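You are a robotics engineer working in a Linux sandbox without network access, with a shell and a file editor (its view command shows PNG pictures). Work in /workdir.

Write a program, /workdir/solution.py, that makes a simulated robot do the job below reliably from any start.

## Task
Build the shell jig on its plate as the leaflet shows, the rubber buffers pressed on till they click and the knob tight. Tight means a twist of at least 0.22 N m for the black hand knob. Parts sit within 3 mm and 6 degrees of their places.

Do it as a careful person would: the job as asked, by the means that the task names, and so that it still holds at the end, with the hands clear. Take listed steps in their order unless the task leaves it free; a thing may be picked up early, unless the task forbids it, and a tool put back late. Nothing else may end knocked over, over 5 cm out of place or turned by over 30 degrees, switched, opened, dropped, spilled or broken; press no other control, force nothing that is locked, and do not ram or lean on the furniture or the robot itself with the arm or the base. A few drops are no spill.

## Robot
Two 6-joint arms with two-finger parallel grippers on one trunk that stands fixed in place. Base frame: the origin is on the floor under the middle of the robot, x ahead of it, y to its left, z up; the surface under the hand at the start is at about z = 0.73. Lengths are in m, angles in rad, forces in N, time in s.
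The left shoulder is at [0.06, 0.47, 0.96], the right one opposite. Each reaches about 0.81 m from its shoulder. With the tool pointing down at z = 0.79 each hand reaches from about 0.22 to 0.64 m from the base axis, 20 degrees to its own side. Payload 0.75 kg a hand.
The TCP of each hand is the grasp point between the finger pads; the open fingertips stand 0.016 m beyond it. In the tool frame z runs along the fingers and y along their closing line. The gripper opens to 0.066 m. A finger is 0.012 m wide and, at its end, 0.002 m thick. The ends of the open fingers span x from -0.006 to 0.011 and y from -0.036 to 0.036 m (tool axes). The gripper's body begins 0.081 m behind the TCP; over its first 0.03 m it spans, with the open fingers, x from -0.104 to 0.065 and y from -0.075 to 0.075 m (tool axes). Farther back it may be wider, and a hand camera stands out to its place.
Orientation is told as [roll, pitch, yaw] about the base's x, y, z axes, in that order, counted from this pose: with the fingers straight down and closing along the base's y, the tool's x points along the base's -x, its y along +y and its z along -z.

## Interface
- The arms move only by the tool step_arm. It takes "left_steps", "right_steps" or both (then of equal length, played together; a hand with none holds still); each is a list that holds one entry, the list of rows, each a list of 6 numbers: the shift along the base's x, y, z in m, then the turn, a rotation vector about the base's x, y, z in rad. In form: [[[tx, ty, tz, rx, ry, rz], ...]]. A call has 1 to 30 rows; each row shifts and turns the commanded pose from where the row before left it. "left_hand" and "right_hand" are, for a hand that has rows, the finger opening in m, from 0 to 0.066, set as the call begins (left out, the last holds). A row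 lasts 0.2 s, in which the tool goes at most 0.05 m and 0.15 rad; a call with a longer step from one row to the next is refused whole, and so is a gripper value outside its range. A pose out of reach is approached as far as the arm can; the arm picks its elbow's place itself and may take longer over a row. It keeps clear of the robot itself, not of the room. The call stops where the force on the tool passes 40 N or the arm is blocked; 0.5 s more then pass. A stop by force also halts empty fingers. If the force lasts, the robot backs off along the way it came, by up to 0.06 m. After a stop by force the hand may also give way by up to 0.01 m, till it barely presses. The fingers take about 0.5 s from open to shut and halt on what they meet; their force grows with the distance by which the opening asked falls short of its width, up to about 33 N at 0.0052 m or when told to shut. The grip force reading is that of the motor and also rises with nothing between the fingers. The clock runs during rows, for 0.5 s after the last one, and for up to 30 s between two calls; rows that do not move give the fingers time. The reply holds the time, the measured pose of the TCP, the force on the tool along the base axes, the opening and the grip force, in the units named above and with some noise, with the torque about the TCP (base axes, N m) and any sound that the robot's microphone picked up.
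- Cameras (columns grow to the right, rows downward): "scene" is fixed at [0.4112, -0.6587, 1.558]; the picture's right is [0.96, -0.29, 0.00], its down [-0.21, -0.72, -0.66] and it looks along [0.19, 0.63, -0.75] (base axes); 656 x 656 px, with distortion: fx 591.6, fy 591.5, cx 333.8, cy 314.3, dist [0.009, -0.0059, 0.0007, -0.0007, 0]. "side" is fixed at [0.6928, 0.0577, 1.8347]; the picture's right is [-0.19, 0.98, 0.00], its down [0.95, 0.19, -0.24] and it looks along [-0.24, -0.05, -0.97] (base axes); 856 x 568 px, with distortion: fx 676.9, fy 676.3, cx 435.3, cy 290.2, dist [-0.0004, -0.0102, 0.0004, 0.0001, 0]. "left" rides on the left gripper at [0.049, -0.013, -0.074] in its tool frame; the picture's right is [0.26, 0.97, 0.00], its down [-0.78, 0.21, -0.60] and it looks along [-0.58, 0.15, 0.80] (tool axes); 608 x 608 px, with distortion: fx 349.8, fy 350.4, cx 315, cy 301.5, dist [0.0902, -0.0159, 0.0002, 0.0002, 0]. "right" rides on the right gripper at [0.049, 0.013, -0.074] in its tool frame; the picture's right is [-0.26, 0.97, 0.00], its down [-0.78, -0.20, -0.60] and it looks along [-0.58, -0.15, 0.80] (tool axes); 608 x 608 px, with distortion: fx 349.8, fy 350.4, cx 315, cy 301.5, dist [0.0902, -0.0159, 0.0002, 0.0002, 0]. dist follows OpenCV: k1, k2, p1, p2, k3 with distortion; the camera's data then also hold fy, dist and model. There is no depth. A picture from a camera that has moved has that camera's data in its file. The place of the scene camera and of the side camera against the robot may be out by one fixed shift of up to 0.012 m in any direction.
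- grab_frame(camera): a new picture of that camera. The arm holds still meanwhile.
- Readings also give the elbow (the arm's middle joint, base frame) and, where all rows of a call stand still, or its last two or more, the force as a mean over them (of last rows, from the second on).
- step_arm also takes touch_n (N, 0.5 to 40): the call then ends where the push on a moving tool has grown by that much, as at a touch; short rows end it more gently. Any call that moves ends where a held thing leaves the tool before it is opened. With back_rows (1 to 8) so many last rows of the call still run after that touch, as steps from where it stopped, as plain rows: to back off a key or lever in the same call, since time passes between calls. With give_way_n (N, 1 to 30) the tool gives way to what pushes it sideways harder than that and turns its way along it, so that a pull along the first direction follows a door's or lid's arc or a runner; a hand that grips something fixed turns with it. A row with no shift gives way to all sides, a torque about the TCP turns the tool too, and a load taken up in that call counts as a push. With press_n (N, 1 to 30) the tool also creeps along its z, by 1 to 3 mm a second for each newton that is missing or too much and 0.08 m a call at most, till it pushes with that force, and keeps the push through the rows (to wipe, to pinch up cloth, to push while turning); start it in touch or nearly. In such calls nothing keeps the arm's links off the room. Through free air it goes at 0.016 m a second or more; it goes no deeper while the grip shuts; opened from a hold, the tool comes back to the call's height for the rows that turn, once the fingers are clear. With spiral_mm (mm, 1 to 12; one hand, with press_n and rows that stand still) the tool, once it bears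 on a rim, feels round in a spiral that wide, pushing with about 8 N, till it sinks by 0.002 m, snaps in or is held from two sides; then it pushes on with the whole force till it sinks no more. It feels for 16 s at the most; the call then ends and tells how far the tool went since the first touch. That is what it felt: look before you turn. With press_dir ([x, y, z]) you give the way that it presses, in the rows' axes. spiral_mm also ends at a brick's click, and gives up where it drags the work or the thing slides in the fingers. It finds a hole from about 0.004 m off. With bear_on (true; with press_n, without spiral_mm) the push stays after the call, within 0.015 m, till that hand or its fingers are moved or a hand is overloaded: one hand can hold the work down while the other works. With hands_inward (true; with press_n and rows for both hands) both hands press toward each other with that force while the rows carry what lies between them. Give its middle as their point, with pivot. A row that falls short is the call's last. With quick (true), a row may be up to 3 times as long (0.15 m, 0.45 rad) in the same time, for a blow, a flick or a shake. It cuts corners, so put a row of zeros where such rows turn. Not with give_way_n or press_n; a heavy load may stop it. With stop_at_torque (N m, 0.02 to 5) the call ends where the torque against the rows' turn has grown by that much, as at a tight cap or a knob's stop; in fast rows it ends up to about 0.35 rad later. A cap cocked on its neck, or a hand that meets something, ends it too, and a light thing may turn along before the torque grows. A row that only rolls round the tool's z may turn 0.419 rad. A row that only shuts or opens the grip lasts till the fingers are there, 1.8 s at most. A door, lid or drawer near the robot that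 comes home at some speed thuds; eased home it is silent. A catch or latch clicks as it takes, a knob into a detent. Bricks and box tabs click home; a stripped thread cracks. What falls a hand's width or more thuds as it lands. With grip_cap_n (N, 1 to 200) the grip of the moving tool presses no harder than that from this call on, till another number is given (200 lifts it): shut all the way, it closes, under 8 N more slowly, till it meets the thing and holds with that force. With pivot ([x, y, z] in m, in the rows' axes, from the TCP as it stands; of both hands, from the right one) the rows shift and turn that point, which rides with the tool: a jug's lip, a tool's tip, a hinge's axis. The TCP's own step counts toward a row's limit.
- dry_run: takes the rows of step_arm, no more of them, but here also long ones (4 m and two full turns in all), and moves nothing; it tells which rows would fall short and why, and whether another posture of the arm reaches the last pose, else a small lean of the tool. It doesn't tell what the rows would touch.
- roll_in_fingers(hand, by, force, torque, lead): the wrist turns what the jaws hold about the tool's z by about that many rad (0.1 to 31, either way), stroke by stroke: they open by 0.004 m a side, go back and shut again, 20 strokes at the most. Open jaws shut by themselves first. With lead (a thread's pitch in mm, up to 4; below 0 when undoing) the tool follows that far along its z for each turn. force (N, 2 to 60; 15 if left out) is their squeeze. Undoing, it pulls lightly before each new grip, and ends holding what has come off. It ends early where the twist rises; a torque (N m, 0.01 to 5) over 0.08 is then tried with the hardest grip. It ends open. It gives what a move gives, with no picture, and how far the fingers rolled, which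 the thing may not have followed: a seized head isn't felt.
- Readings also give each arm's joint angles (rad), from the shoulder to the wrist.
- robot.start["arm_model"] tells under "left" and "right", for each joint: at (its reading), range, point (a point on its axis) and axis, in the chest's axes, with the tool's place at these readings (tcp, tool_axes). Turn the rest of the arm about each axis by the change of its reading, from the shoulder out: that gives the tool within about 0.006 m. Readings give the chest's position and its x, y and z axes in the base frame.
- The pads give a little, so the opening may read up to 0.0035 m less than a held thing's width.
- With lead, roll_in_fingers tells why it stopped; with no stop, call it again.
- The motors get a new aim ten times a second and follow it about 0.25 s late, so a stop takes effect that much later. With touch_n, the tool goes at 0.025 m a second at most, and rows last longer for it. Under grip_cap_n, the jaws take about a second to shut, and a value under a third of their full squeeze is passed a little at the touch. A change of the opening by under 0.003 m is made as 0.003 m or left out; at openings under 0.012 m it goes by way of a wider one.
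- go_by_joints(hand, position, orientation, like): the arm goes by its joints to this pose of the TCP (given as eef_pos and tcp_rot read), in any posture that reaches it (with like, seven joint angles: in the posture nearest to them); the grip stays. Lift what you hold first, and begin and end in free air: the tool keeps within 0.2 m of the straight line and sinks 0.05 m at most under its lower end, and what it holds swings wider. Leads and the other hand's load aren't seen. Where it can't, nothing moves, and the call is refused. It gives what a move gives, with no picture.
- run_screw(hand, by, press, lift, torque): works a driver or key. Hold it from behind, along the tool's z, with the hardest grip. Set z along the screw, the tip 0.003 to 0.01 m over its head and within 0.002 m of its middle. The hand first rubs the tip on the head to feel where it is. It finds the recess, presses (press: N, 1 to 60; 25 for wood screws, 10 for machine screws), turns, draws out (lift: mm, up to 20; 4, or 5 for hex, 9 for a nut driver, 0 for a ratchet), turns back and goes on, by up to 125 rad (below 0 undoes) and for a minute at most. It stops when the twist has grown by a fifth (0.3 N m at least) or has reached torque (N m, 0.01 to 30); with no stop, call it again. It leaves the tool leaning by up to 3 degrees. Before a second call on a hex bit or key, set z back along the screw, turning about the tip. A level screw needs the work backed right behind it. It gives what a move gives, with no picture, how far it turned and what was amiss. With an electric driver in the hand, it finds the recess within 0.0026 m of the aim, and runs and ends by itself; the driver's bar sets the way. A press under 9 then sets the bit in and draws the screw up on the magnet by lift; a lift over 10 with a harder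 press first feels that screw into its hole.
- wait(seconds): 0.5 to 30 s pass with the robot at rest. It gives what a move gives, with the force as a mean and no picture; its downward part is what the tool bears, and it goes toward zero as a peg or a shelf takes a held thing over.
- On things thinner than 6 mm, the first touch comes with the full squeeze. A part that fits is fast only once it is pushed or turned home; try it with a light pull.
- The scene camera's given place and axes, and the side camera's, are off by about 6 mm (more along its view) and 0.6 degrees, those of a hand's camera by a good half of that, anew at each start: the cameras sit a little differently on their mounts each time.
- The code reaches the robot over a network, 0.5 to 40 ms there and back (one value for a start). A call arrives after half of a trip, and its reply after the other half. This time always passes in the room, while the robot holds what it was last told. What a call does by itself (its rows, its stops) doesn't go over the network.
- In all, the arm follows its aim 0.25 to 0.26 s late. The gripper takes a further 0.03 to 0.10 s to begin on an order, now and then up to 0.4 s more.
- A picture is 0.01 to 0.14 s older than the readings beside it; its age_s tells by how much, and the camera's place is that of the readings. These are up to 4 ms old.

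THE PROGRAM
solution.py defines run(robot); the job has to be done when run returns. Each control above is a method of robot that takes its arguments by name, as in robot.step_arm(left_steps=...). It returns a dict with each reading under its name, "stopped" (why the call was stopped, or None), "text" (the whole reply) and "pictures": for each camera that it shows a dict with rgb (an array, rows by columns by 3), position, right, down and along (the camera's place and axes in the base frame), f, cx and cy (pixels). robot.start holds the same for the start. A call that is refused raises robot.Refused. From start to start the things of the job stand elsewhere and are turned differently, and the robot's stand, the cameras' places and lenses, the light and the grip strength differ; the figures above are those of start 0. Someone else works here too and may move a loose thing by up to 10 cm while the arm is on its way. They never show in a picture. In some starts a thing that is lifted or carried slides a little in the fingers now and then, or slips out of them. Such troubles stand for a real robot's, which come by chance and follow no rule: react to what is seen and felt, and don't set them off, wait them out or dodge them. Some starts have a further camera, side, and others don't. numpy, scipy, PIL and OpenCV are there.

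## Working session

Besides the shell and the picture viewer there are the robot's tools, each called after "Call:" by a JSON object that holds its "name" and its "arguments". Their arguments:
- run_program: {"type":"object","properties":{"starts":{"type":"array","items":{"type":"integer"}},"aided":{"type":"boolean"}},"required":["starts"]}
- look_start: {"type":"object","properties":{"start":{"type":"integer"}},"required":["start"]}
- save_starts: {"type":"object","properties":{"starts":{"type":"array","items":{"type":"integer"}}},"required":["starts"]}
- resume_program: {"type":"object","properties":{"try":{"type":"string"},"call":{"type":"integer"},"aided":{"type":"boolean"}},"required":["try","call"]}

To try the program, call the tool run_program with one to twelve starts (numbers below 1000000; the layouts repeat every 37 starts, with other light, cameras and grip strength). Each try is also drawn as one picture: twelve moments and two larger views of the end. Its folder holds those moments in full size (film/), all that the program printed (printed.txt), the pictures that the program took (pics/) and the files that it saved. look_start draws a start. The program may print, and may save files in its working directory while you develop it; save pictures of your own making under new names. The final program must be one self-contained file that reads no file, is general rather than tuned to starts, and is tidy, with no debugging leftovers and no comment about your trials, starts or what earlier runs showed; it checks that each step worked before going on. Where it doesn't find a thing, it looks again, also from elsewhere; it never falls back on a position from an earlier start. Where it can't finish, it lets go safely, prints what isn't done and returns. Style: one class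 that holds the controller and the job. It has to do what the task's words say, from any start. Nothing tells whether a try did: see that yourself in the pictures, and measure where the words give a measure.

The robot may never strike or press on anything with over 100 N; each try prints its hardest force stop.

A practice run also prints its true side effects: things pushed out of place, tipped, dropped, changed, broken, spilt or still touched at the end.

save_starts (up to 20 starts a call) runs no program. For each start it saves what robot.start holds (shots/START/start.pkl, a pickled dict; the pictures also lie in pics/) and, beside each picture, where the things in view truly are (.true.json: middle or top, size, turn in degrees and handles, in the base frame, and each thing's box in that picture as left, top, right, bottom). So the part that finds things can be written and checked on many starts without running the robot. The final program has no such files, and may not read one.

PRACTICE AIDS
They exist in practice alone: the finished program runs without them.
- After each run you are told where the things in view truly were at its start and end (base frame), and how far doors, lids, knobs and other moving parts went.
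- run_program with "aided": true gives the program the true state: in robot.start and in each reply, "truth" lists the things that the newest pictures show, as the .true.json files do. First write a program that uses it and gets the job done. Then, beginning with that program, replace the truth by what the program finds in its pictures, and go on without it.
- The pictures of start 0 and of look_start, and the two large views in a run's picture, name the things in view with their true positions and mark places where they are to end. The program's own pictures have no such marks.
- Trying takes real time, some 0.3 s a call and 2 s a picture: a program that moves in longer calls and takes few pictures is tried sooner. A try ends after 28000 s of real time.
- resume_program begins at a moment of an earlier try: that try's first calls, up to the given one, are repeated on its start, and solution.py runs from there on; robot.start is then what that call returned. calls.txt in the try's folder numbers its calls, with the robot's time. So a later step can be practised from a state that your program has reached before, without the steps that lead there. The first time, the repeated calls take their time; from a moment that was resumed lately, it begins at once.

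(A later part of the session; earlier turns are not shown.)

```bash
cd /workdir && cat src/g6_finding.py src/g7_grips.py src/c1_motion.py src/c2_room.py
```

```text
# ---------------------------------------------------------------- how the small parts look
# For each kind: its colour, the radius of its patch of that colour, the height of its middle (mm).
LOOKS = {'knob': ('black or brass', 18, 15), 'buffer': ('black', 10, 8.5), 'post': ('red', 11, 24), 'sleeve': ('brass', 8, 9),
         'strap': ('blue', 20, 6), 'pin': ('steel', 6.5, 19)}
CAMERAS = ('scene', 'side', 'left', 'right')
SAME_BOTH_WAYS = ('pin', 'sleeve')
SEEK_AREA = (-222, 220, -565, 450)
SEEK_SPOTS = ((-110, -340), (-20, -420), (90, -330), (-30, -260), (130, -190), (-150, -190), (-150, -30), (140, -30),
              (-150, 140), (130, 140), (0, 300), (-120, -500), (110, -500))
SLANTS = ((0, 0), (0.7, 0.15), (-0.7, 0.15))
LEVELS = np.array([-MAT_THICK, 0, BLOCK_TOP, PLATE_TOP]) / 1000


def colour_masks(view, mat_colour):
    """Which pixels have the colour of which parts, judged against the colour of the mat."""
    red, green, blue = np.log(np.maximum(cv2.GaussianBlur(view.image, (0, 0), 1.0), 3) / mat_colour).transpose(2, 0, 1)
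    light, warm, lush = (red + green + blue) / 3, red - blue, green - (red + blue) / 2
    shade = np.clip(128 + 100 * light, 0, 255).astype(np.uint8)
    black = ((light < -0.8) | (light < -0.2) & (lush < -0.07)) & (np.abs(warm) < 0.35)
    brass = (lush > 0.02) & (warm > 0.85)
    return {'black': black, 'brass': brass, 'black or brass': black | brass,
            'red': (lush < -0.35) & (warm > 0.6),
            'blue': warm < -0.4,
            'steel': (lush < -0.055) & (np.abs(warm) < 0.24) & (light > -0.3),
            'uneven': cv2.absdiff(shade, cv2.medianBlur(shade, 61)) > 10}


def colour_shares(view, part):
    """How much of the area within a part's outline has its colour, and how much of a band around it."""
    hull = cv2.convexHull(np.round(project(view, apply(part.T, part.shape.outline))).astype(np.int32))
    inside = cv2.fillConvexPoly(np.zeros(view.hidden.shape, np.uint8), hull, 1)
    areas = (inside > 0) & ~view.hidden, (cv2.dilate(inside, np.ones((9, 9), np.uint8)) > inside) & ~view.hidden
    return [(view.masks[LOOKS[part.kind][0]] & area).sum() / (area.sum() + 1) for area in areas]


def within(box, points, wider=0):
    """Which points (m) lie over a box (mm)."""
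    x, y = points[..., 0] * 1000, points[..., 1] * 1000
    return (x > box[0] - wider) & (x < box[1] + wider) & (y > box[2] - wider) & (y < box[3] + wider)


def patches(mask, seen, radius):
    """Cells of a map around which a patch of about that radius stands out."""
    def mean(r):
        return cv2.GaussianBlur((mask & seen).astype(np.float32), (0, 0), r) / np.maximum(
            cv2.GaussianBlur(seen.astype(np.float32), (0, 0), r), 0.1)

    inner = mean(0.6 * radius)
    response = inner - 1.15 * mean(1.2 * radius)
    peaks = (response == cv2.dilate(response, np.ones((2 * int(radius) + 1,) * 2))) & (response > 0.2) & (inner > 0.5)
    peaks &= cv2.GaussianBlur(seen.astype(np.float32), (0, 0), 0.6 * radius) > 0.8
    return sorted(map(tuple, np.argwhere(peaks)), key=lambda cell: -response[cell])


def ways_to_lie(kind):
    """Axes that a part may have, and whether it then rests on a level face."""
    spins = {'strap': range(0, 360, 10), 'knob': range(18, 90, 12)}.get(kind, [0])
    tilts = [0] if kind == 'strap' else range(0, 91 if kind in SAME_BOTH_WAYS else 181, 30)
    return [(Rotation.from_euler('ZYZ', (heading, tilt, spin), degrees=True).as_matrix(), tilt % 90 == 0)
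            for tilt in tilts for heading in range(0, 360, {0: 360, 90: 15, 180: 360}.get(tilt, 30))
            for spin in spins[::3 if tilt % 180 else 1]]


def middle(body):
    return apply(body.T, EZ * LOOKS[body.kind][2] / 1000 if body.kind in LOOKS else body.shape.outline.mean(0))


# How far a part may be from a first guess and from where it was last seen, as a twist about its middle:
# one that rests on a level face (True), and one that leans (False). And how far one may be that sits in its place.
GUESS_SPREAD = {True: np.diag([0.004, 0.004, 0.2, 0.004, 0.004, 0.0007]) ** 2,
                False: np.diag([0.2, 0.2, 0.2, 0.005, 0.005, 0.005]) ** 2}
FOLLOWING_SPREAD = {True: np.diag([0.004, 0.004, 0.05, 0.002, 0.002, 0.0005]) ** 2,
                    False: np.diag([0.04, 0.04, 0.04, 0.0015, 0.0015, 0.0015]) ** 2}
SEATED_SPREAD = np.diag([0.01, 0.01, 0.005, 0.0005, 0.0005, 0.002]) ** 2
TURNED_SPREAD = np.diag([0.01, 0.01, 0.4, 0.0007, 0.0007, 0.003]) ** 2
BOARD_SPREAD = np.diag([0.008, 0.008, 0.04, 0.07, 0.07, 0.008]) ** 2
# The play of a cross rib in the jig, and that of a rib that has fallen back into the rack.
HOST_SPREAD = np.diag([0.006, 0.006, 0.008, 0.0007, 0.0007, 0.0007]) ** 2
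RACKED_SPREAD = np.diag([0.04, 0.05, 0.02, 0.018, 0.002, 0.004]) ** 2


def is_plain(part):
    """Whether the view that a part was last fitted to leaves no doubt that it is there."""
    return part.score > 0.42 and part.contrast > (0.15 if part.kind == 'pin' else 0.5)


# ---------------------------------------------------------------- how the parts are held
WIDTH, RIB_THICK = {'buffer': 20, 'post': 20, 'pin': 14, 'sleeve': 18, 'strap': 26, 'knob': 37}, 12
MASS = {'long rib': 0.15, 'tall rib': 0.12, 'low rib': 0.09, 'strap': 0.05, 'sleeve': 0.03, 'pin': 0.03, 'post': 0.03}
# Heights at which the pads may meet a small part (mm), the best one first.
PAD_HEIGHTS = {'buffer': (8.5, 10, 11.5, 7, 13), 'post': (28, 22), 'pin': (19, 22, 16), 'sleeve': (10, 12, 8, 6),
               'strap': (7.5, 9), 'knob': (16, 18, 14)}
FULL_GRIP, LIGHT_GRIP, SLIPPING_GRIP = 200, 8, 18
# How far a part may sit from where it was taken, and how far if it has slid, as a twist about the pads.
GRIP_SPREAD = np.diag([0.012, 0.02, 0.012, 0.001, 0.0005, 0.001]) ** 2
SLID_SPREAD = np.diag([0.008, 0.1, 0.008, 0.004, 0.0004, 0.004]) ** 2


def grip(R, pad, cost, width, force=FULL_GRIP, perch=False):
    """A way to hold a part: the hand's pose in the part's frame, from its axes and the place of its pads (mm),
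    what speaks against it, and how wide the part is there."""
    return Record(H=pose(R, np.array(pad) / 1000 - R @ PAD), cost=cost, width=width / 1000, force=force, perch=perch)


def leaning(leans):
    return [tool_axes(0, np.radians(lean), roll) for lean in leans for roll in (0, np.pi)]


def small_grips(kind):
    leans = {'strap': range(-48, 49, 6), 'knob': range(-174, 181, 6)}.get(kind, [15, 21, 27, *range(0, 181, 6)])
    return [grip(R, (x, 1.1 * (kind == 'knob'), z), 0.3 * k + abs(x) / 10, WIDTH[kind])
            for k, z in enumerate(PAD_HEIGHTS[kind]) for x in ((0, -12, 12) if kind == 'strap' else (0,))
            for R in leaning(leans)] + (perch_grips() if kind == 'buffer' else [])


def face_grips(rib, leans, step):
    """Grips on a rib's faces: best deep within its outline and near its middle, with the palm well clear of it."""
    solid = rib.solids[0][1]
    face = np.pad(np.uint8(solid.grid[len(solid.grid) // 2]), 60)
    whole = np.maximum.accumulate(cv2.morphologyEx(face, cv2.MORPH_CLOSE, np.ones((1, 35)))[::-1])[::-1]
    on_face, deep, clear = (ndimage.distance_transform_edt(mask) * solid.size * 1000 for mask in (face, whole, 1 - whole))

    def at(image, points):
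        return ndimage.map_coordinates(image, 60 + ((points[:, ::2] - solid.low[:2]) / solid.size).T[::-1], order=0, mode='nearest')

    pads = np.array([(x, 0, z) for x in range(-72, 73, step) for z in range(36, 120, 8)])
    palm = np.vstack([points[np.abs(points[:, 1]) < 0.012] for points in PALM])
    found = [grip(R, pad, abs(pad[0]) / 20 + 3 * (17 / depth) ** 2 - 1.5, RIB_THICK)
             for pad, edge, depth in zip(pads, at(on_face, pads / 1000), at(deep, pads / 1000)) if edge > 6.5 and 14 < depth < 46
             for R in leaning(leans)]
    for way in found:
        way.cost += 25 / max(at(clear, apply(way.H, palm)).min(), 1)
    return [way for way in found if way.cost < 8]


def perch_grips():
    """Grips high on a buffer and near the pads' edge, which leave the hand most room behind the jig.
    With a light squeeze the buffer also stays wedged between fingers that are tipped sideways."""
    return [grip(R, (0, -0.05 * wedge, 14) - 1.5 * R[:, 0], 2 + abs(wedge) / 4, WIDTH['buffer'],
                 LIGHT_GRIP if wedge else FULL_GRIP, True)
            for wedge, lean in product((0, -12, 12), range(18, 39, 2))
            for R in [turn(EX * np.radians(wedge)) @ tool_axes(0, np.radians(lean))]]


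def likenesses(kind):
    """The turns of a part that make no difference to it."""
    count = {'strap': 1, 'knob': 5}.get(kind, 72 if kind == 'buffer' else 36 if kind in PAD_HEIGHTS else 2)
    spins = [pose(turn(EZ * 2 * np.pi * k / count)) for k in range(count)]
    if kind in SAME_BOTH_WAYS:
        spins += [spin @ pose(turn(EX * np.pi), EZ * LOOKS[kind][2] / 500) for spin in spins]
    return spins


def strain(arm, hands, shift):
    """What speaks against the postures for these poses of a hand, each with a shift: joints near their limits,
    above all a stretched elbow, and a twisted wrist."""
    hands = np.array(hands)
    hands[:, :3, 3] += shift - arm.error[BASE]
    q = joints_for(arm.side, hands) - arm.error[ZERO]
    spare = np.maximum(np.minimum(q - LOWEST, HIGHEST - q), 0)
    cost = 2 * np.maximum(1 - spare / 0.3, 0).sum(1) + 1.2 / (spare[:, 2] + 0.16) + 0.3 * np.abs(q[:, [3, 5]]).sum(1)
    return np.where(spare.min(1) < 0.035, np.inf, cost)


# ---------------------------------------------------------------- the leaflet
BACK_OFF, HOVER = 0.035, 0.02
PERCH, PERCH_SKEWS, LYING_SKEWS = 0.005, np.radians(range(-18, 19, 2)), np.radians((0, -12, 12, -22, 22))
PITCH, KNOB_OPENING, KNOB_STEP = 0.00125, 0.054, np.radians(12)
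# The twists (N m) that tell a knob that is down and one that is tight, with room for the wrist's friction.
SEATED_TWIST, TIGHT_TWIST = 0.21, 0.43
# By how much the fingers may be opened wider than a part, and what speaks against that and against a tight margin (mm).
SPARES = {0.012: 0, 0.007: 1, 0.004: 2.5}
CRAMPED = {-1: np.inf, 0: np.inf, 1: 6, 2: 2, 3: 0.7}
# What a stop on the mat is worth in such terms, and where on the board no part should be left while the jig grows.
STOP_COST = 4
BUILDING_SITE = (-105, 240, -150, 200)


def place(kind, at, entries=(), points=((0, 0, 0),), heading=0.0, host=None):
    """Where a part goes (mm, on the board or on the part at the place `host`), how high above that it meets
    each mouth that it has to enter, and which of its points must be in line there."""
    return Record(kind=kind, T=pose(turn(EZ * heading), np.array(at) / 1000), entries=np.array(entries) / 1000,
                  points=np.array(points) / 1000, host=host, part=None, done=False)


def leaflet():
    """The places of all parts, in the order in which they are filled."""
    tab, slots = ((-60, 0, -10), (60, 0, -10)), ((-SLOT_X, 0, 0), (SLOT_X, 0, 0))
    long_ribs = [place('long rib', (x, 0, PLATE_TOP), [10], tab, np.pi / 2) for x in (SLOT_X, -SLOT_X)]
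    cross_ribs = [place(kind, (0, y, PLATE_TOP), [top, 54.6], slots)
                  for kind, y, top in (('tall rib', 0, 130), ('low rib', -RIB_Y, 113), ('low rib', RIB_Y, 113))]
    buffers = [place('buffer', (x, 0, SHELF[cross_ribs[k].kind]), [10], host=cross_ribs[k])
               for x in (PEG_X, -PEG_X) for k in (1, 0, 2)]
    return long_ribs + cross_ribs + buffers + [
        place('post', (0, POST_Y, PLATE_TOP - 10), [10]),
        place('sleeve', (0, STUD_Y, PLATE_TOP), [STUD_HIGH]),
        place('pin', (0, PIN_Y, PLATE_TOP - 10), [10]),
        place('strap', (0, STUD_Y - 3.5, PLATE_TOP + 18), [STUD_HIGH - 18], ((3.5, 0, 0), (-24.6, 0, 0)), np.pi / 2),
        place('knob', (0, STUD_Y, PLATE_TOP + 30), [STUD_HIGH - 30])]


class JigBuilder:
    """Drives the two arms and builds the shell jig."""

    def __init__(self, robot):
        self.robot = robot
        self.reading = robot.start
        self.shapes = kit_shapes()
        self.grips = {kind: small_grips(kind) for kind in LOOKS}
        self.grips.update({kind: face_grips(self.shapes[kind], range(-50, 51, 5), 6) for kind in set(RACK)})
        self.bodies = []
        self.board = None
        self.ground = None
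        self.map = None
        self.clicked = False
        self.places = leaflet()
        self.lost = {}
        self.arms = [Record(side=side, error=np.zeros(len(ERROR_SPREAD)), spread=np.diag(ERROR_SPREAD ** 2 + 1e-14),
                            q=None, aim=None, way=None, trim=np.zeros((3, 6)), opening=OPEN, gap=OPEN, mount=None,
                            held=None, source=None, taken=None, grip=None, load=0.0,
                            mat_colour=np.array([115.0, 134, 123]))
                     for side in SHOULDER]
        self.left, self.right = self.arms
        self.read(robot.start)

    # ------------------------------------------------------------ moving
    def read(self, reply):
        self.reading = reply
        self.clicked |= any(line.startswith('heard') and ('snap' in line or 'click' in line)
                            for line in reply.get('text', '').splitlines())
        for arm in self.arms:
            q = np.array(reply[arm.side + '_joint angles'])[[0, 1, 3, 4, 5, 6]] * MIRROR[arm.side]
            T, axes, places = chain(arm.side, q)
            q += np.linalg.pinv(np.cross(axes, T[:3, 3] - places).T) @ (reply[arm.side + '_eef_pos'] - T[:3, 3])
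            if arm.q is not None:
                kept = np.exp(-np.sqrt(np.abs(q - arm.q).sum() / 0.1))
                arm.error[REST] *= kept
                arm.spread[REST] *= kept
                arm.spread[:, REST] *= kept
                arm.spread[REST, REST] += np.diag(ERROR_SPREAD[REST] ** 2) * (1 - kept ** 2)
            arm.q, arm.gap = q, reply[arm.side + '_finger_gap']
            if arm.held:
                arm.held.T = self.hand(arm) @ arm.grip

    def other(self, arm):
        return self.right if arm is self.left else self.left

    def hand(self, arm, q=None):
        return true_hand(arm.side, arm.q if q is None else q, arm.error, arm.load)

    def joints(self, arm, T):
        return joints_to_read(arm.side, T, arm.error, arm.load)

    def reaches(self, arm, T):
        q = self.joints(arm, T)
        return bool(((q > LOWEST) & (q < HIGHEST)).all())

    def pose_read(self, arm):
        R = Rotation.from_euler('xyz', self.reading[arm.side + '_tcp_rot']).as_matrix()
        return pose(R @ tool_axes(0, 0), self.reading[arm.side + '_eef_pos'])

    def slack(self, arm):
        """The aim with which an arm stays where it is and pushes on nothing."""
        return chain(arm.side, arm.q + usual_lag(arm.side, arm.q, 0, arm.load))[0]

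    def command(self, arm, T):
        """Send an arm by its joints to a pose, which is then known to be its aim."""
        arm.aim = T
        angles = Rotation.from_matrix(T[:3, :3] @ tool_axes(0, 0).T).as_euler('xyz')
        like = np.insert(joints_for(arm.side, T) * MIRROR[arm.side], 2, 0)
        self.read(self.robot.go_by_joints(hand=arm.side, position=T[:3, 3].tolist(), orientation=angles.tolist(),
                                          like=like.tolist()))

    def settle(self, arm):
        """Make an arm's aim known again after a stop."""
        with suppress(self.robot.Refused):
            self.command(arm, self.slack(arm))

    def send(self, arm, aims, pause=1, opening=None, **options):
        """Command the poses `aims` one after the other."""
        rows = []
        for aim in aims:
            twist = twist_between(aim, arm.aim)
            count = int(max(np.linalg.norm(twist[:3]) / 0.145, np.linalg.norm(twist[3:]) / 0.048)) + 1
            for _ in range(count):
                rows.append(np.roll(twist / count, 3).round(4).tolist())
                arm.aim = nudged(arm.aim, np.roll(rows[-1], 3))
        rows += [[0.0] * 6] * pause
        if opening is not None:
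            options[arm.side + '_hand'] = float(np.clip(opening, 0, OPEN))
        for k in range(0, len(rows), 30):
            self.read(self.robot.step_arm(**{arm.side + '_steps': [rows[k:k + 30]]}, **options))
            stopped = self.reading['stopped']
            if stopped:
                self.settle(arm)
                raise RuntimeError('the %s arm was stopped: %s' % (arm.side, stopped))

    def drive(self, arm, path, **options):
        """Bring the joints through the readings `path`. Each is led by what it is going to trail;
        one that has nowhere to go is left slack."""
        q, way, aims = arm.q, np.zeros(6, int), []
        for goal in path:
            moves = np.abs(goal - q) > 0.001
            way, q = np.where(moves, np.sign(goal - q), way).astype(int), np.where(moves, goal, q)
            aims.append(chain(arm.side, q + usual_lag(arm.side, q, way, arm.load) + arm.trim[way, range(6)])[0])
        arm.way = way
        self.send(arm, aims, **options)

    def glide(self, arm, *stops, step=0.006, **options):
        """Move the hand on straight lines through the poses `stops`."""
        vias = [via for ends in zip((self.hand(arm),) + stops, stops) for via in between(*ends, step)]
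        self.drive(arm, [self.joints(arm, via) for via in vias], **options)

    def shift(self, arm, by, **options):
        self.glide(arm, shifted(self.hand(arm), by), **options)

    def come_in(self, arm, T, back, about):
        """Move to T from `back`. Shoulder, elbow and wrist only follow the aim's scatter together if each has
        some way to go, so the hand also turns a little about one of its points."""
        goal = self.joints(arm, T)
        normal = np.r_[turn(EZ * goal[0])[:, 1], 0, 0, 0]
        scatter = np.abs(self.joints(arm, nudged(T, 0.003 * normal)) - goal) + 0.001
        starts = [shifted(nudged(T, angle * normal, apply(T, about)), back)
                  for angle in sorted(np.arange(-0.024, 0.025, 0.004), key=abs)]
        start = max(starts, key=lambda start: self.reaches(arm, start) * min(
            2.5, *(np.abs(self.joints(arm, start) - goal) / scatter)[[1, 2, 4]]))
        self.glide(arm, start, start, T, step=0.005)

    def arrive(self, arm, T, back, points=(PAD,), within=0.0008):
        """Come in to T from `back` till the given points of the hand are in line. The sticky joints repeat
        themselves only on the same way in, so each miss is taken as a trim for the next."""
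        along = unit(back)
        for attempt in range(12):
            self.come_in(arm, T, back, np.mean(points, axis=0))
            miss = (self.joints(arm, T) - arm.q).clip(-0.012, 0.012) * (arm.way != 0)
            arm.trim[arm.way, range(6)] += max(0.7 - 0.15 * attempt, 0.35) * miss
            off = apply(T, points) - apply(self.hand(arm), points)
            if np.linalg.norm(off - 0.7 * np.outer(off @ along, along), axis=1).max() < within * (1 + 0.1 * attempt):
                return
        raise RuntimeError('the %s hand does not come to its place' % arm.side)

    def swing(self, arm, start, end):
        """Joint readings on the plain way between two postures."""
        count = int(np.ceil(np.abs((end - start) * (1.4, 1.4, 1, 0.8, 0.8, 0.6)).max() / 0.06 + 1e-9))
        return [start + (end - start) * k / count for k in range(1, count + 1)]

    def set_fingers(self, arm, opening, **options):
        if opening != arm.opening:
            arm.opening = opening
            self.send(arm, [], pause=4, opening=opening, **options)

    def park_pose(self, arm):
        return pose(tool_axes(0, 0), SHOULDER[arm.side] * (1, 0.95, 1) + (0.25, 0, 0.08))

    # ------------------------------------------------------------ keeping clear
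    def cells(self, points):
        """Cells of the height map under the points, and the points' heights over the mat (mm)."""
        local = apply(inverse(self.board.T), points) * 1000
        i, j = np.clip(local[:, :2] - MAP_CORNER + 0.5, 0, np.array(MAP_SIZE) - 1).astype(int).T
        return i, j, local[:, 2]

    def chart_ground(self):
        """The height map of what never moves: table, board, the robot's trunk and the bounds of the work place."""
        x, y = np.indices(MAP_SIZE) + np.reshape(MAP_CORNER, (2, 1, 1))
        ahead, aside, _ = apply(self.board.T, np.stack([x, y, 0 * x], -1) / 1000).transpose(2, 0, 1)
        self.ground = np.full(MAP_SIZE, -MAT_THICK, np.float32)
        self.ground[(x > MAT[0]) & (x < MAT[1]) & (y > MAT[2]) & (y < MAT[3])] = 0
        self.ground[ahead < TRUNK_FRONT] = (TRUNK_TOP - self.board.T[2, 3]) * 1000
        arm_bases = np.hypot(ahead - SHOULDER['left'][0], np.abs(aside) - SHOULDER['left'][1]) < 0.09
        self.ground[arm_bases | (x > BOUNDS[0]) | (y > BOUNDS[1])] = 260
        self.mark(self.ground, self.board)

    def mark(self, height, body):
        i, j, z = self.cells(apply(body.T, body.shape.skin))
        np.maximum.at(height, (i, j), z.astype(np.float32))

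    def chart(self, without=None):
        """Make the height maps of all that stands on the table, widened by each of the margins."""
        height = self.ground.copy()
        for body in self.bodies:
            if not any(body is other for other in (without, self.board, self.left.held, self.right.held)):
                self.mark(height, body)
        layers = []
        for r in range(MARGINS[-1] + 1):
            if r in MARGINS:
                layers.append(height + np.float32(0.6 * r))
            height = cv2.dilate(height, cv2.getStructuringElement(cv2.MORPH_RECT if r % 2 else cv2.MORPH_CROSS, (3, 3)))
        self.map = cv2.merge(layers)

    def room(self, points):
        """The widest margin (mm) that all of the points keep; -1 if one is inside something."""
        i, j, z = self.cells(points)
        return ((-1,) + MARGINS)[int((z[:, None] > self.map[i, j]).all(0).sum())]

    def free(self, hands, points):
        """For many poses of a hand at once, whether these points of it are outside of everything."""
        i, j, z = self.cells((points @ hands[:, :3, :3].transpose(0, 2, 1) + hands[:, None, :3, 3]).reshape(-1, 3))
        return (z > self.map[i, j, 0]).reshape(len(hands), len(points)).all(1)

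    def apart(self, arm, points, margin=0.02):
        """Whether the points keep clear of the other arm's hand and of what it holds."""
        other = self.other(arm)
        tree = cKDTree(apply(self.hand(other), self.moving_skin(other)))
        return np.isinf(tree.query(points, distance_upper_bound=margin)[0]).all()

    def moving_skin(self, arm, gap=None):
        skin = hand_skin(arm.gap if gap is None else gap)
        return np.vstack([skin, apply(arm.grip, arm.held.shape.outline)]) if arm.held else skin

    def raised(self, arm, T, height):
        """T lifted to a height, drawn toward the shoulder and tipped as far as the joints' ranges ask."""
        T = shifted(T, EZ * max(height - T[2, 3], 0))
        outward = unit((T[:3, 3] - WRIST_TO_TCP * T[:3, 2] - SHOULDER[arm.side]) * (1, 1, 0))
        for _ in range(20):
            if self.joints(arm, T)[2] > LOWEST[2] + 0.1:
                break
            T = shifted(T, -0.01 * outward)
        q = self.joints(arm, T)
        q[4] = min(q[4], HIGHEST[4] - 0.05)
        return self.hand(arm, q)

    def route(self, arm, here, T):
        """Joint readings along a clear way between two poses: the plain one, or one that goes over the top."""
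        skin, start = self.moving_skin(arm), self.joints(arm, here)
        ends = [(end, self.room(apply(end, skin))) for end in (here, T)]
        for height in (None, 0.06, 0.1, 0.14, 0.18, 0.22, 0.26, 0.3, 0.34):
            stops = [] if height is None else [self.raised(arm, end, self.board.T[2, 3] + height) for end in (here, T)]
            if not all(self.reaches(arm, stop) for stop in stops):
                continue
            if stops:
                path = [self.joints(arm, via) for via in between(here, stops[0], 0.02)]
                path += path[-1:] + self.swing(arm, path[-1], self.joints(arm, stops[1]))
                path += path[-1:] + [self.joints(arm, via) for via in between(stops[1], T, 0.02)]
            else:
                path = self.swing(arm, start, self.joints(arm, T))
            checks = np.array([start] + path)
            hands = [self.hand(arm, q) for q in np.vstack([checks[1:], (checks[1:] + checks[:-1]) / 2])]
            if all(self.room(apply(hand, skin)) >= min([MARGINS[-2]] + [
                    kept - 2 + 100 * np.linalg.norm(twist_between(hand, end) * (0.2, 0.2, 0.2, 1, 1, 1))
                    for end, kept in ends]) for hand in hands) and self.apart(
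                    arm, np.vstack([apply(hand, skin[::3]) for hand in hands])):
                return path
        return None

    def travel(self, arm, T, beside=False):
        """Take the hand to T through free air. The other arm makes way, unless this one is to work beside it."""
        if not beside and np.linalg.norm(self.hand(self.other(arm))[:3, 3] - T[:3, 3]) < 0.45:
            self.park(self.other(arm))
        self.chart()
        here, heading = self.hand(arm), heading_to(arm.side, T[:3, 3])
        detour = pose(tool_axes(heading, 0.4), SHOULDER[arm.side] + turn(EZ * heading) @ (0.42, 0, 0.1))
        for stops in ((here, T), (here, detour, T)):
            legs = [self.route(arm, *ends) for ends in zip(stops, stops[1:])]
            if None not in legs:
                arm.trim[:] = 0
                return self.drive(arm, sum(legs, []), pause=2)
        raise RuntimeError('no clear way for the %s arm' % arm.side)

    def leeway(self, arm, T, opening):
        """The margin that a hand keeps at T, with its fingers as they are and at an opening."""
        return min(self.room(apply(T, self.moving_skin(arm, gap))) for gap in (arm.gap, opening))

    def approach(self, arm, T, back, opening):
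        """Travel to a pose at least `back` from T where the fingers have room, and set them. Tells how far back that is."""
        self.chart()
        back = max((back + unit(back) * more for more in (0, 0.01, 0.02, 0.03, 0.045)),
                   key=lambda back: self.reaches(arm, shifted(T, back)) * min(10, 2 + self.leeway(arm, shifted(T, back), opening)))
        self.travel(arm, shifted(T, back))
        self.set_fingers(arm, opening)
        return back

    def park(self, arm):
        if np.linalg.norm(self.hand(arm)[:3, 3] - self.park_pose(arm)[:3, 3]) > 0.05:
            self.travel(arm, self.park_pose(arm), beside=True)
```

```bash
cd /workdir && cat src/c3_look.py src/c4_parts.py src/c5_plan.py
```

```text
    # ------------------------------------------------------------ looking
    def picture(self, camera):
        return make_view(self.robot.grab_frame(camera=camera)['pictures'][camera])

    def body(self, kind, T, fixed=False, rests=True):
        return Record(kind=kind, shape=self.shapes[kind], T=T, fixed=fixed, rests=rests, placed=False, troubles=0, shunned={})

    def landmarks(self):
        return [body for body in self.bodies if body.fixed]

    def find_mount(self, arm):
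        """Find how a hand's camera sits, from the outline of the open fingers in its picture."""
        view = make_view(self.robot.start['pictures'][arm.side])
        view.T, view.maps = inverse(self.pose_read(arm)) @ view.T, edge_maps(view)
        tips = [Record(shape=fingertips_shape(arm.gap), T=STILL)]
        fit = search(view, tips, [], view.T[:3, 3], np.diag([0.005] * 3 + [0.003] * 3) ** 2, 2000)
        arm.mount = inverse(fit.motion) @ view.T
        return fit.score

    def lay_out(self, T):
        """Put the board, with the ribs in their rack, at T."""
        self.board = self.body('board', T, fixed=True)
        self.bodies = [self.board]
        for k, kind in enumerate(RACK):
            place = np.array([RACK_X, RACK_Y + RACK_PITCH * k, 10 * (kind == 'long rib')]) / 1000
            self.bodies.append(self.body(kind, T @ pose(p=place), fixed=True))

    def find_board(self, views):
        """Seek the board all over the table in front of the robot, and trust the view that shows it best."""
        self.lay_out(pose(p=(0.48, 0.05, TABLE_TOP + MAT_THICK / 1000)))
        centre, best = self.board.T[:3, 3], Record(score=0.3, motion=None)
        for view in views:
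            if best.score < 0.5:
                view.maps = edge_maps(view)
                best = max(best, search(view, self.bodies, self.bodies, centre, BOARD_SPREAD, 30000),
                           key=lambda fit: fit.score)
        if best.motion is None:
            raise RuntimeError('the plate is not to be seen')
        T = best.motion @ self.board.T
        self.lay_out(pose(turn(EZ * np.arctan2(T[1, 0], T[0, 0])), (*T[:2, 3], centre[2])))
        self.chart_ground()

    def look(self, arm):
        """A picture from a hand's camera. The jig's edges in it tell where the hand truly is, which is
        put down to the arm's errors."""
        view, other = self.picture(arm.side), self.other(arm)
        view.T = self.hand(arm) @ arm.mount
        view.hidden = hand_mask(view, self.hand(arm), arm.gap) | hand_mask(view, self.hand(other), other.gap, True)
        eye, view.maps = view.T[:3, 3], edge_maps(view)
        slopes = error_slopes(arm.side, arm.q, arm.error, arm.load, eye)
        spread = slopes @ arm.spread @ slopes.T
        reach = view.f[0] * np.sqrt(np.trace(spread[:3, :3]) + np.trace(spread[3:, 3:]) / 0.15 ** 2)
        if reach > 10:
            fit = search(view, self.landmarks(), self.bodies, eye, spread, 6000)
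        else:
            fit = align(view, self.landmarks(), self.bodies, eye, spread, max(reach, 3))
        view.score = fit.score * (fit.score > 0.35 and fit.count > 40)
        if view.score:
            gain = arm.spread @ slopes.T @ np.linalg.inv(spread)
            arm.spread -= gain @ (spread - fit.spread) @ gain.T
            view.T = inverse(fit.motion) @ view.T
            for _ in range(4):
                arm.error += gain @ twist_between(view.T, self.hand(arm) @ arm.mount)
        self.colours(arm, view)
        return view

    def see_held(self, arm, view):
        """Find in a hand's own view how a part sits between its pads: about as it was taken, or else
        as it has slid. Tells how well its edges agree."""
        hand, kind = self.hand(arm), arm.held.kind
        model = Record(shape=self.shapes.get('squeezed ' + kind, arm.held.shape), T=hand @ arm.taken)
        bodies = [model if body is arm.held else body for body in self.bodies]
        axes, about = np.kron(np.eye(2), hand[:3, :3]), apply(hand, PAD)
        down = unit(np.cross(np.cross(hand[:3, 1], -EZ), hand[:3, 1]))
        drops = [pose(p=down * deep) for deep in ((0, 0.005) if kind in LOOKS else (0, 0.009, 0.018, 0.027))]
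        wedged = np.diag([0.4 * arm.source.H[2, 1], 0, 0, 0, 0, 0]) ** 2
        spreads = (axes @ (spread + wedged) @ axes.T for spread in (GRIP_SPREAD, SLID_SPREAD))
        fit, slid = find_again(view, model, bodies, about, *spreads, drops)
        if fit.score > 0.35:
            arm.grip = inverse(hand) @ fit.motion @ model.T
        if slid:
            arm.taken = arm.grip
        arm.held.T = hand @ arm.grip
        return fit.score

    def viewpoint(self, arm, target, distance, swivel=0.0, lean=0.0, screens=()):
        """A reachable, clear pose in which the hand's camera sees the target, past the fingertips and the screens."""
        self.chart()
        spot = arm.mount[:3, 3] + distance * unit(np.array([0.008, 0, 0.017]) - arm.mount[:3, 3])
        for more, aside in sorted(product(np.arange(-0.5, 1, 0.05), np.arange(-0.9, 1, 0.3)),
                                  key=lambda change: np.hypot(change[0], 0.7 * change[1])):
            R = tool_axes(heading_to(arm.side, target) + swivel + aside, lean + more)
            T = pose(R, target - R @ spot)
            if (self.reaches(arm, T) and self.leeway(arm, T, OPEN) >= MARGINS[-2]
                    and not covered(apply(T, arm.mount[:3, 3]), target + ring(circle(0.008, n=6), 0), screens).any()):
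                return T
        return None

    def calibrate(self, arm):
        """Show the plate to a hand's camera from several sides, to learn the arm's errors."""
        inward = -np.sign(SHOULDER[arm.side][1])
        good = 0
        for distance, swivel, lean in ((0.36, 0, 0), (0.3, -0.6, 0.15), (0.28, 0.5, -0.15), (0.26, -0.2, 0.4),
                                       (0.34, -0.3, 0.2), (0.32, 0.3, 0.1)):
            T = self.viewpoint(arm, apply(self.board.T, (-0.02, -0.03 - 0.04 * inward, 0)), distance, swivel * inward, lean)
            if T is not None and good < 3:
                self.travel(arm, T)
                good += self.look(arm).score > 0.45
        if good < 3:
            raise RuntimeError("the %s hand's camera does not make out the plate" % arm.side)

    # ------------------------------------------------------------ finding the small parts
    def colours(self, arm, view):
        """Give a view its colour masks. The mat's colour is taken from it if it shows enough of the mat."""
        spots = np.stack(np.meshgrid(np.arange(MAT[0] + 8, MAT[1], 8), np.arange(MAT[2] + 8, 200, 8), 0), -1)
        spots = apply(self.board.T, spots.reshape(-1, 3) / 1000)
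        pixels = project(view, spots[unit(spots - view.T[:3, 3]) @ view.T[:3, 2] > 0.6])
        u, v = pixels[in_sight(view, pixels)].astype(int).T
        seen = np.log(view.image[v, u] + 1)
        seen = seen[(np.abs(seen @ (-0.5, 1, -0.5) - 0.14) < 0.07) & (np.abs(seen @ (1, 0, -1)) < 0.25)]
        if len(seen) > 40:
            arm.mat_colour = np.exp(np.median(seen, axis=0))
        view.masks = colour_masks(view, arm.mat_colour)

    def refit(self, view, part, spread, reach):
        """Lay a part's edges on those of a view, and judge how well its edges and its colour agree with it."""
        others = [body for body in self.bodies if body is not part]
        fit = align(view, [part], others + [part], middle(part), spread, reach)
        part.T = fit.motion @ part.T
        points = apply(part.T, part.shape.outline)
        part.shown = (in_sight(view, project(view, points)) & ~covered(view.T[:3, 3], points, others)).mean()
        part.fill, spill = colour_shares(view, part)
        part.score, part.contrast = fit.score, part.fill - spill
        i, j, z = self.cells(points)
        sunk = (self.ground[i, j] > z + 3).mean()
        part.merit = fit.score + 0.2 * np.log(fit.count + 1) + 0.1 * part.contrast + 0.08 * part.rests - 0.5 * sunk
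        return fit

    def identify(self, view, kind, way, tries=4):
        """The part of a kind that best explains what a view shows around the ray `way`."""
        eye = view.T[:3, 3]

        def laid(R, level, ray, rests=True):
            part = self.body(kind, pose(R), rests=rests)
            high = self.board.T[2, 3] + level + middle(part)[2] - apply(part.T, part.shape.outline)[:, 2].min()
            part.T = pose(R, eye + ray * (high - eye[2]) / ray[2] - middle(part))
            return part

        spot = middle(laid(np.eye(3), 0, way))
        i, j, _ = self.cells(spot + np.c_[circle(0.025), np.zeros(32)])
        levels = LEVELS[np.unique(np.abs(self.ground[i, j, None] / 1000 - LEVELS).argmin(1))]
        scale = view.f[0] / ((spot - eye) @ view.T[:3, 2])
        most = 8 if kind == 'strap' else 4
        steps = np.argwhere(np.ones((2 * most + 1,) * 2)) - most
        shifts = steps[:, None] * 0.0025 * scale
        colour = np.pad(view.masks[LOOKS[kind][0]], 1)[None]
        guesses = []
        for R, rests in ways_to_lie(kind):
            part = laid(R, levels[0], way)
            points, tangents = edge_points(view, [part], [part], 0.002 * scale)
            if len(points) > 8:
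                pixels, direction = edge_directions(view, points, tangents)
                centre = project(view, middle(part)[None])
                scores = (nearness(view.maps, pixels + shifts, direction).mean(1) + 0.1 * np.log(len(points))
                          + 0.3 * nearness(colour, 0.8 * pixels + 0.2 * centre + shifts, 0).mean(1)
                          - 0.03 * (steps ** 2).sum(1) / most ** 2)
                guesses.append((scores.max(), rests, R, rays(view, centre + shifts[scores.argmax()])[0]))
        guesses.sort(key=lambda guess: -guess[0] - 0.2 * (abs(guess[2][2, 2]) > 0.99))
        found = []
        for rests, count in ((True, 1 + min(tries, 10)), (False, tries)):
            for _, _, R, ray in [guess for guess in guesses if guess[1] == rests][:count]:
                for level in levels if rests else levels[:1]:
                    found.append(laid(R, level, ray, rests))
                    self.refit(view, found[-1], GUESS_SPREAD[rests], 0.002 * scale)
        for part in sorted(found, key=lambda part: -part.merit)[:2]:
            found.append(Record(**{**vars(part), 'rests': False}))
            self.refit(view, found[-1], GUESS_SPREAD[False], 0.0015 * scale)
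        return max(found, key=lambda part: part.merit, default=None)

    def candidates(self, view):
        """Kinds and rays of the coloured patches that nothing known explains."""
        x, y = np.meshgrid(np.arange(*SEEK_AREA[:2], 2), np.arange(*SEEK_AREA[2:], 2), indexing='ij')
        spots = np.stack([x, y, 0 * x], -1) / 1000
        eye = apply(inverse(self.board.T), view.T[:3, 3])
        raised = spots + (eye - spots) * PLATE_TOP / 1000 / eye[2]
        sight = unit(spots - eye) @ self.board.T[:3, :3].T
        pixels = project(view, apply(self.board.T, spots.reshape(-1, 3)))
        seen = in_sight(view, pixels).reshape(x.shape) & (sight @ view.T[:3, 2] > 0.6) & (sight[..., 2] < -0.55)
        u, v = (pixels.reshape(*x.shape, 2) * seen[..., None] + 0.5).astype(int).transpose(2, 0, 1)
        printed = within(PLATE_LABEL, raised, 2) | within(MAT_LABEL, spots, 2) | within((-32, 32, -62, 62), raised)
        plate, rack = within(PLATE, raised, 2), within(RACK_AREA, raised)
        for kind, (colour, radius, _) in LOOKS.items():
            mask = view.masks[colour][v, u]
            if kind == 'pin':
                mask = np.where(plate, view.masks['uneven'][v, u] & within(PLATE, raised, -9), mask)
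            for cell in patches(mask & ~rack & ~(printed & (kind in ('pin', 'sleeve'))), seen, radius / 2):
                foot = apply(self.board.T, raised[cell] if plate[cell] else spots[cell]) + 0.001 * EZ
                if not covered(view.T[:3, 3], foot[None], self.bodies)[0]:
                    yield kind, sight[cell]

    def loose(self, kind=None):
        return [body for body in self.bodies if body.kind in LOOKS and kind in (None, body.kind)
                and not body.placed and all(body is not arm.held for arm in self.arms)]

    def lies_in(self, box, part):
        return within(box, apply(inverse(self.board.T), middle(part)))

    def forget(self, part):
        self.bodies = [body for body in self.bodies if body is not part]

    def survey(self, view):
        """Bring the loose parts up to date with a view: follow them, forget those that are gone, add new ones."""
        for part in self.loose():
            sight = middle(part) - view.T[:3, 3]
            far = np.linalg.norm(sight)
            if far < 0.33 and sight[2] < -0.55 * far and sight @ view.T[:3, 2] > 0.6 * far:
                self.forget(part)
                again = Record(**vars(part))
                self.refit(view, again, FOLLOWING_SPREAD[part.rests], 0.0015 * view.f[0] / far)
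                if again.shown > 0.8 and is_plain(again) and far < max(0.2, part.far):
                    part.T, part.far = again.T, far
                if again.shown < 0.8 or again.fill > (0.1 if part.kind == 'pin' else 0.55):
                    self.bodies.append(part)
        for kind, way in self.candidates(view):
            part = self.identify(view, kind, way)
            if (part and part.shown > 0.65 and is_plain(part) and self.lies_in(SEEK_AREA, part)
                    and all(np.linalg.norm(middle(part) - middle(other)) > 0.013 for other in self.loose())):
                part.far = np.linalg.norm(middle(part) - view.T[:3, 3])
                self.bodies.append(part)

    def look_at(self, spot, distance, slant=0):
        """Survey a spot with the hand that has the nearer view of it. `slant` picks another side to look from."""
        arms = sorted(self.arms, key=lambda arm: np.linalg.norm(spot - SHOULDER[arm.side]))
        ribs = [body for body in self.landmarks() if body is not self.board]
        for screens, farther, arm in product((ribs, ()), (0, 0.05, 0.1), arms):
            T = None if arm.held else self.viewpoint(arm, spot, distance + farther, *SLANTS[slant % len(SLANTS)], screens)
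            if T is not None:
                self.travel(arm, T)
                self.set_fingers(arm, OPEN)
                view = self.look(arm)
                self.survey(view)
                return view
        return None

    def missing(self):
        return [kind for kind in LOOKS
                if sum(body.kind == kind for body in self.bodies) < (6 if kind == 'buffer' else 1)]

    def seek(self, kinds, near=None, rounds=3):
        """Look over the table, round after round from other sides, till all parts of these kinds are known."""
        spots = [apply(self.board.T, (x / 1000, y / 1000, 0)) for x, y in SEEK_SPOTS]
        if near is not None:
            spots = [np.r_[near[:2], spots[0][2]]] + sorted(spots, key=lambda spot: np.linalg.norm(spot - near))
        for slant in range(rounds):
            for spot in spots:
                if (slant or near is not None) and not set(kinds) & set(self.missing()):
                    return
                self.look_at(spot, 0.26 - 0.03 * slant, slant)

    def examine(self, part):
        """Look closely at a loose part and settle how it lies. False if it is not there."""
        doubts = 0
        for slant in range(3):
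            view = self.look_at(middle(part), 0.16, slant)
            if not any(part is body for body in self.bodies):
                return False
            if view is not None:
                self.forget(part)
                found = self.identify(view, part.kind, unit(middle(part) - view.T[:3, 3]), 60)
                self.bodies.append(part)
                if found and found.shown > 0.65 and is_plain(found):
                    part.T, part.rests = found.T, found.rests
                    if found.score > (0.5 if part.kind == 'pin' else 0.58):
                        return True
                elif not found or found.shown > 0.65:
                    doubts += 1
        if doubts == 3:
            self.forget(part)
        return doubts < 3

    # ------------------------------------------------------------ choosing grips
    def holds(self, part, T, rise, up=EZ, perch=None, host=None, skews=(0,)):
        """For each arm and grip, the easiest way to hold a part that stands at T, and on its way `up` from
        there by `rise`. Part and hand may be turned by one of the `skews`: sideways to perch a buffer
        on a peg, else about the vertical, as a lying part is when the fingers close on it."""
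        kind, found = part.kind, {}
        self.chart(without=part)
        skins = {(width, spare): hand_skin(width + spare, width - 0.003)
                 for width in {grip.width for grip in self.grips[kind]} for spare in SPARES}
        sparse = {width: thinned(skins[width, min(SPARES)], 0.012) for width, _ in skins}
        upright = [T @ like for like in likenesses(kind)]
        about = T[:3, 3] - 0.002 * EZ if perch else middle(part)
        ways = np.array([nudged(way, np.r_[(unit(np.cross(way[:3, 1], EZ)) if perch else EZ) * skew, 0, 0, 0], about)
                         for way in upright for skew in skews])
        tipped = np.tile(np.square(skews), len(upright))
        for arm, (k, grip) in product(self.arms, enumerate(self.grips[kind])):
            if perch not in (None, grip.perch):
                continue
            hands = ways @ grip.H
            usable = np.nonzero((hands[:, 2, 2] < -0.55) & (np.abs(hands[:, 2, 1]) < 0.5))[0]
            if not len(usable):
                continue
            costs = grip.cost + 2 * (1 + hands[:, 2, 2]) + 4 * np.abs(hands[:, 2, 1]) + 40 * tipped
            costs[usable] += np.maximum(*(strain(arm, hands[usable], high * up) for high in (0, rise)))
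            usable = usable[costs[usable] < np.inf]
            best = Record(cost=np.inf)
            for n in sorted(usable[self.free(hands[usable], sparse[grip.width])], key=lambda n: costs[n]):
                for spare, narrow in SPARES.items():
                    if costs[n] + narrow < best.cost:
                        skin = skins[grip.width, spare]
                        total = costs[n] + narrow + CRAMPED.get(self.room(apply(hands[n], skin)), 0)
                        if total < best.cost and self.room(apply(hands[n], skin - BACK_OFF * EZ)) > 0:
                            best = Record(**{**vars(grip), 'cost': total, 'perch': perch}, arm=arm, T=ways[n], up=up,
                                          host=host, upright=upright[n // len(skews)], opening=grip.width + spare)
            if best.cost < np.inf:
                found[arm.side, k] = best
        return found

    def target(self, place):
        return (place.host.part if place.host else self.board).T @ place.T

    def holds_at(self, part, place):
        """The ways to bring a part to a place. A buffer comes in aslant, clear of its rib's crown;
        on a peg that the arms hardly reach it is only perched."""
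        T = self.target(place)
        if not len(place.entries):
            return self.holds(part, T, HOVER)
        if place.kind == 'knob':
            return self.strokes(part, T)
        host = place.host and place.host.part
        up = EZ + 0.2 * unit((T - host.T)[:3, 3] * (1, 1, 0)) if host else EZ
        found = self.holds(part, T, place.entries[0] + 0.01, up, False, host)
        if host and min((hold.cost for hold in found.values()), default=np.inf) > 5:
            found.update(self.holds(part, shifted(T, (PERCH + 0.001) * EZ), 0.015, up, True, host, PERCH_SKEWS))
        return found

    def strokes(self, knob, T):
        """For each arm and grip, the easiest stroke with the knob at T, of one to three fifths of a turn."""
        self.chart(without=knob)
        skin, found = hand_skin(KNOB_OPENING), {}
        ways = [T @ pose(turn(-EZ * k * KNOB_STEP)) for k in range(30)]
        for arm, (k, grip) in product(self.arms, enumerate(self.grips['knob'])):
            if -grip.H[2, 2] > 0.85:
                costs = strain(arm, ways @ grip.H, 0.012 * EZ)
                for n in np.nonzero(costs < np.inf)[0]:
                    costs[n] += CRAMPED.get(self.room(apply(ways[n] @ grip.H, skin)), 0)
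                cost, n, steps = min((np.roll(costs, -n)[:steps + 1].max() + 24 / steps, n, steps)
                                     for n in range(30) for steps in (6, 12, 18))
                if cost < np.inf:
                    found[arm.side, k] = Record(**{**vars(grip), 'cost': cost + grip.cost + 30 * (1 + grip.H[2, 2])}, arm=arm,
                                                T=ways[n], up=EZ, host=None, opening=KNOB_OPENING, angle=steps * KNOB_STEP)
        return found

    def free_spots(self, part):
        """Free spots on the mat (mm): one that both arms reach, and for each arm one where it can turn the part over."""
        spots = np.array([(x, y, 0) for x in range(-140, 61, 20) for y in range(-380, 181, 10) if x < -130 or y < -235])
        at = apply(self.board.T, spots / 1000)
        others = [apply(body.T, body.shape.outline) for body in self.loose() if body is not part] + [at[:1] + EZ]
        crowded = 8 * np.maximum(0.06 + 0.025 * (part.kind == 'strap') - cKDTree(np.vstack(others)).query(at)[0], 0)
        far = np.array([np.linalg.norm((at - shoulder)[:, :2], axis=1) for shoulder in SHOULDER.values()])
        return spots[np.argmin([far.max(0) + crowded, *np.abs(far - 0.38) + 2 * crowded], axis=1)]

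    def stops(self, part, lying):
        """Places on the mat where a part can be put down, to be taken anew."""
        spots = self.free_spots(part)
        if not lying:
            return [place(part.kind, spot, heading=heading) for spot in spots
                    for heading in (np.arange(6) * np.pi / 3 if part.kind == 'strap' else [0])]
        stops, centre = [], LOOKS[part.kind][2] * EZ
        for spot, k in product(spots[1:], range(8 * (part.kind != 'strap'))):
            R = turn(EZ * k * np.pi / 4) @ turn(EX * np.pi / 2)
            stops.append(place(part.kind, spot - R @ centre - 1000 * part.shape.outline[:, 1].min() * EZ, points=[centre]))
            stops[-1].T[:3, :3] = R
        return stops

    def next_move(self, part, goals):
        """The first move on the easiest way to one of the places `goals`: the hold to take the part by,
        the place to put it, and the hold there."""
        def easiest(holds, nodes):
            return min(((node.rest + holds[key].cost + node.weight * node.holds[key].cost + part.shunned.get(key, 0), key, node)
                        for node in nodes for key in holds.keys() & node.holds.keys()),
                       key=lambda link: link[0], default=(np.inf, None, None))

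        here = self.holds(part, part.T, 0.04, skews=LYING_SKEWS if abs(part.T[2, 2]) < 0.4 else (0,))
        nodes = [Record(place=goal, holds=holds, rest=0.0, weight=2) for goal, holds in goals]
        least = 2 * min((hold.cost for node in nodes for hold in node.holds.values()), default=np.inf)
        for lying in (False, True) if here and least < np.inf and part.kind in LOOKS else ():
            if easiest(here, nodes)[0] < least + (4 if lying else 2) * STOP_COST + 2:
                break
            more = [Record(place=stop, holds=self.holds_at(part, stop), rest=np.inf, weight=1) for stop in self.stops(part, lying)]
            nodes += more
            for node in more + more:
                node.rest = easiest(node.holds, nodes)[0] + STOP_COST
        cost, key, node = easiest(here, nodes)
        if cost == np.inf:
            raise RuntimeError('there is no way to get at the %s' % part.kind)
        part.shunned[key] = part.shunned.get(key, 0) + 1
        return here[key], node.place, node.holds[key]

    def fingertip_pose(self, part, spot):
        """The easiest way for an arm to set its shut fingertips on a spot of a part: arm, hand pose, point of touch."""
        self.chart(without=part)
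        skin, best = hand_skin(0), Record(cost=np.inf)
        for arm, aside, lean, roll in product(self.arms, np.radians(range(-60, 61, 10)), np.radians(range(0, 46, 5)),
                                              np.radians((0, -45, 45, -90, 90))):
            R = tool_axes(heading_to(arm.side, spot) + aside, lean, roll)
            tip = TIP + TIP_SIZE * np.clip(-4 * R[2], -1, 1)
            T = pose(R, spot - R @ tip)
            cost = 4 * lean ** 2 + abs(aside) + strain(arm, [T], HOVER * EZ)[0]
            if cost < best.cost:
                cost += 2 * CRAMPED.get(self.room(apply(T, skin) - 0.003 * EZ), 0)
            if cost < best.cost:
                best = Record(cost=cost, arm=arm, T=T, tip=tip)
        if best.cost == np.inf:
            raise RuntimeError('no finger gets onto the %s' % part.kind)
        return best.arm, best.T, best.tip
```

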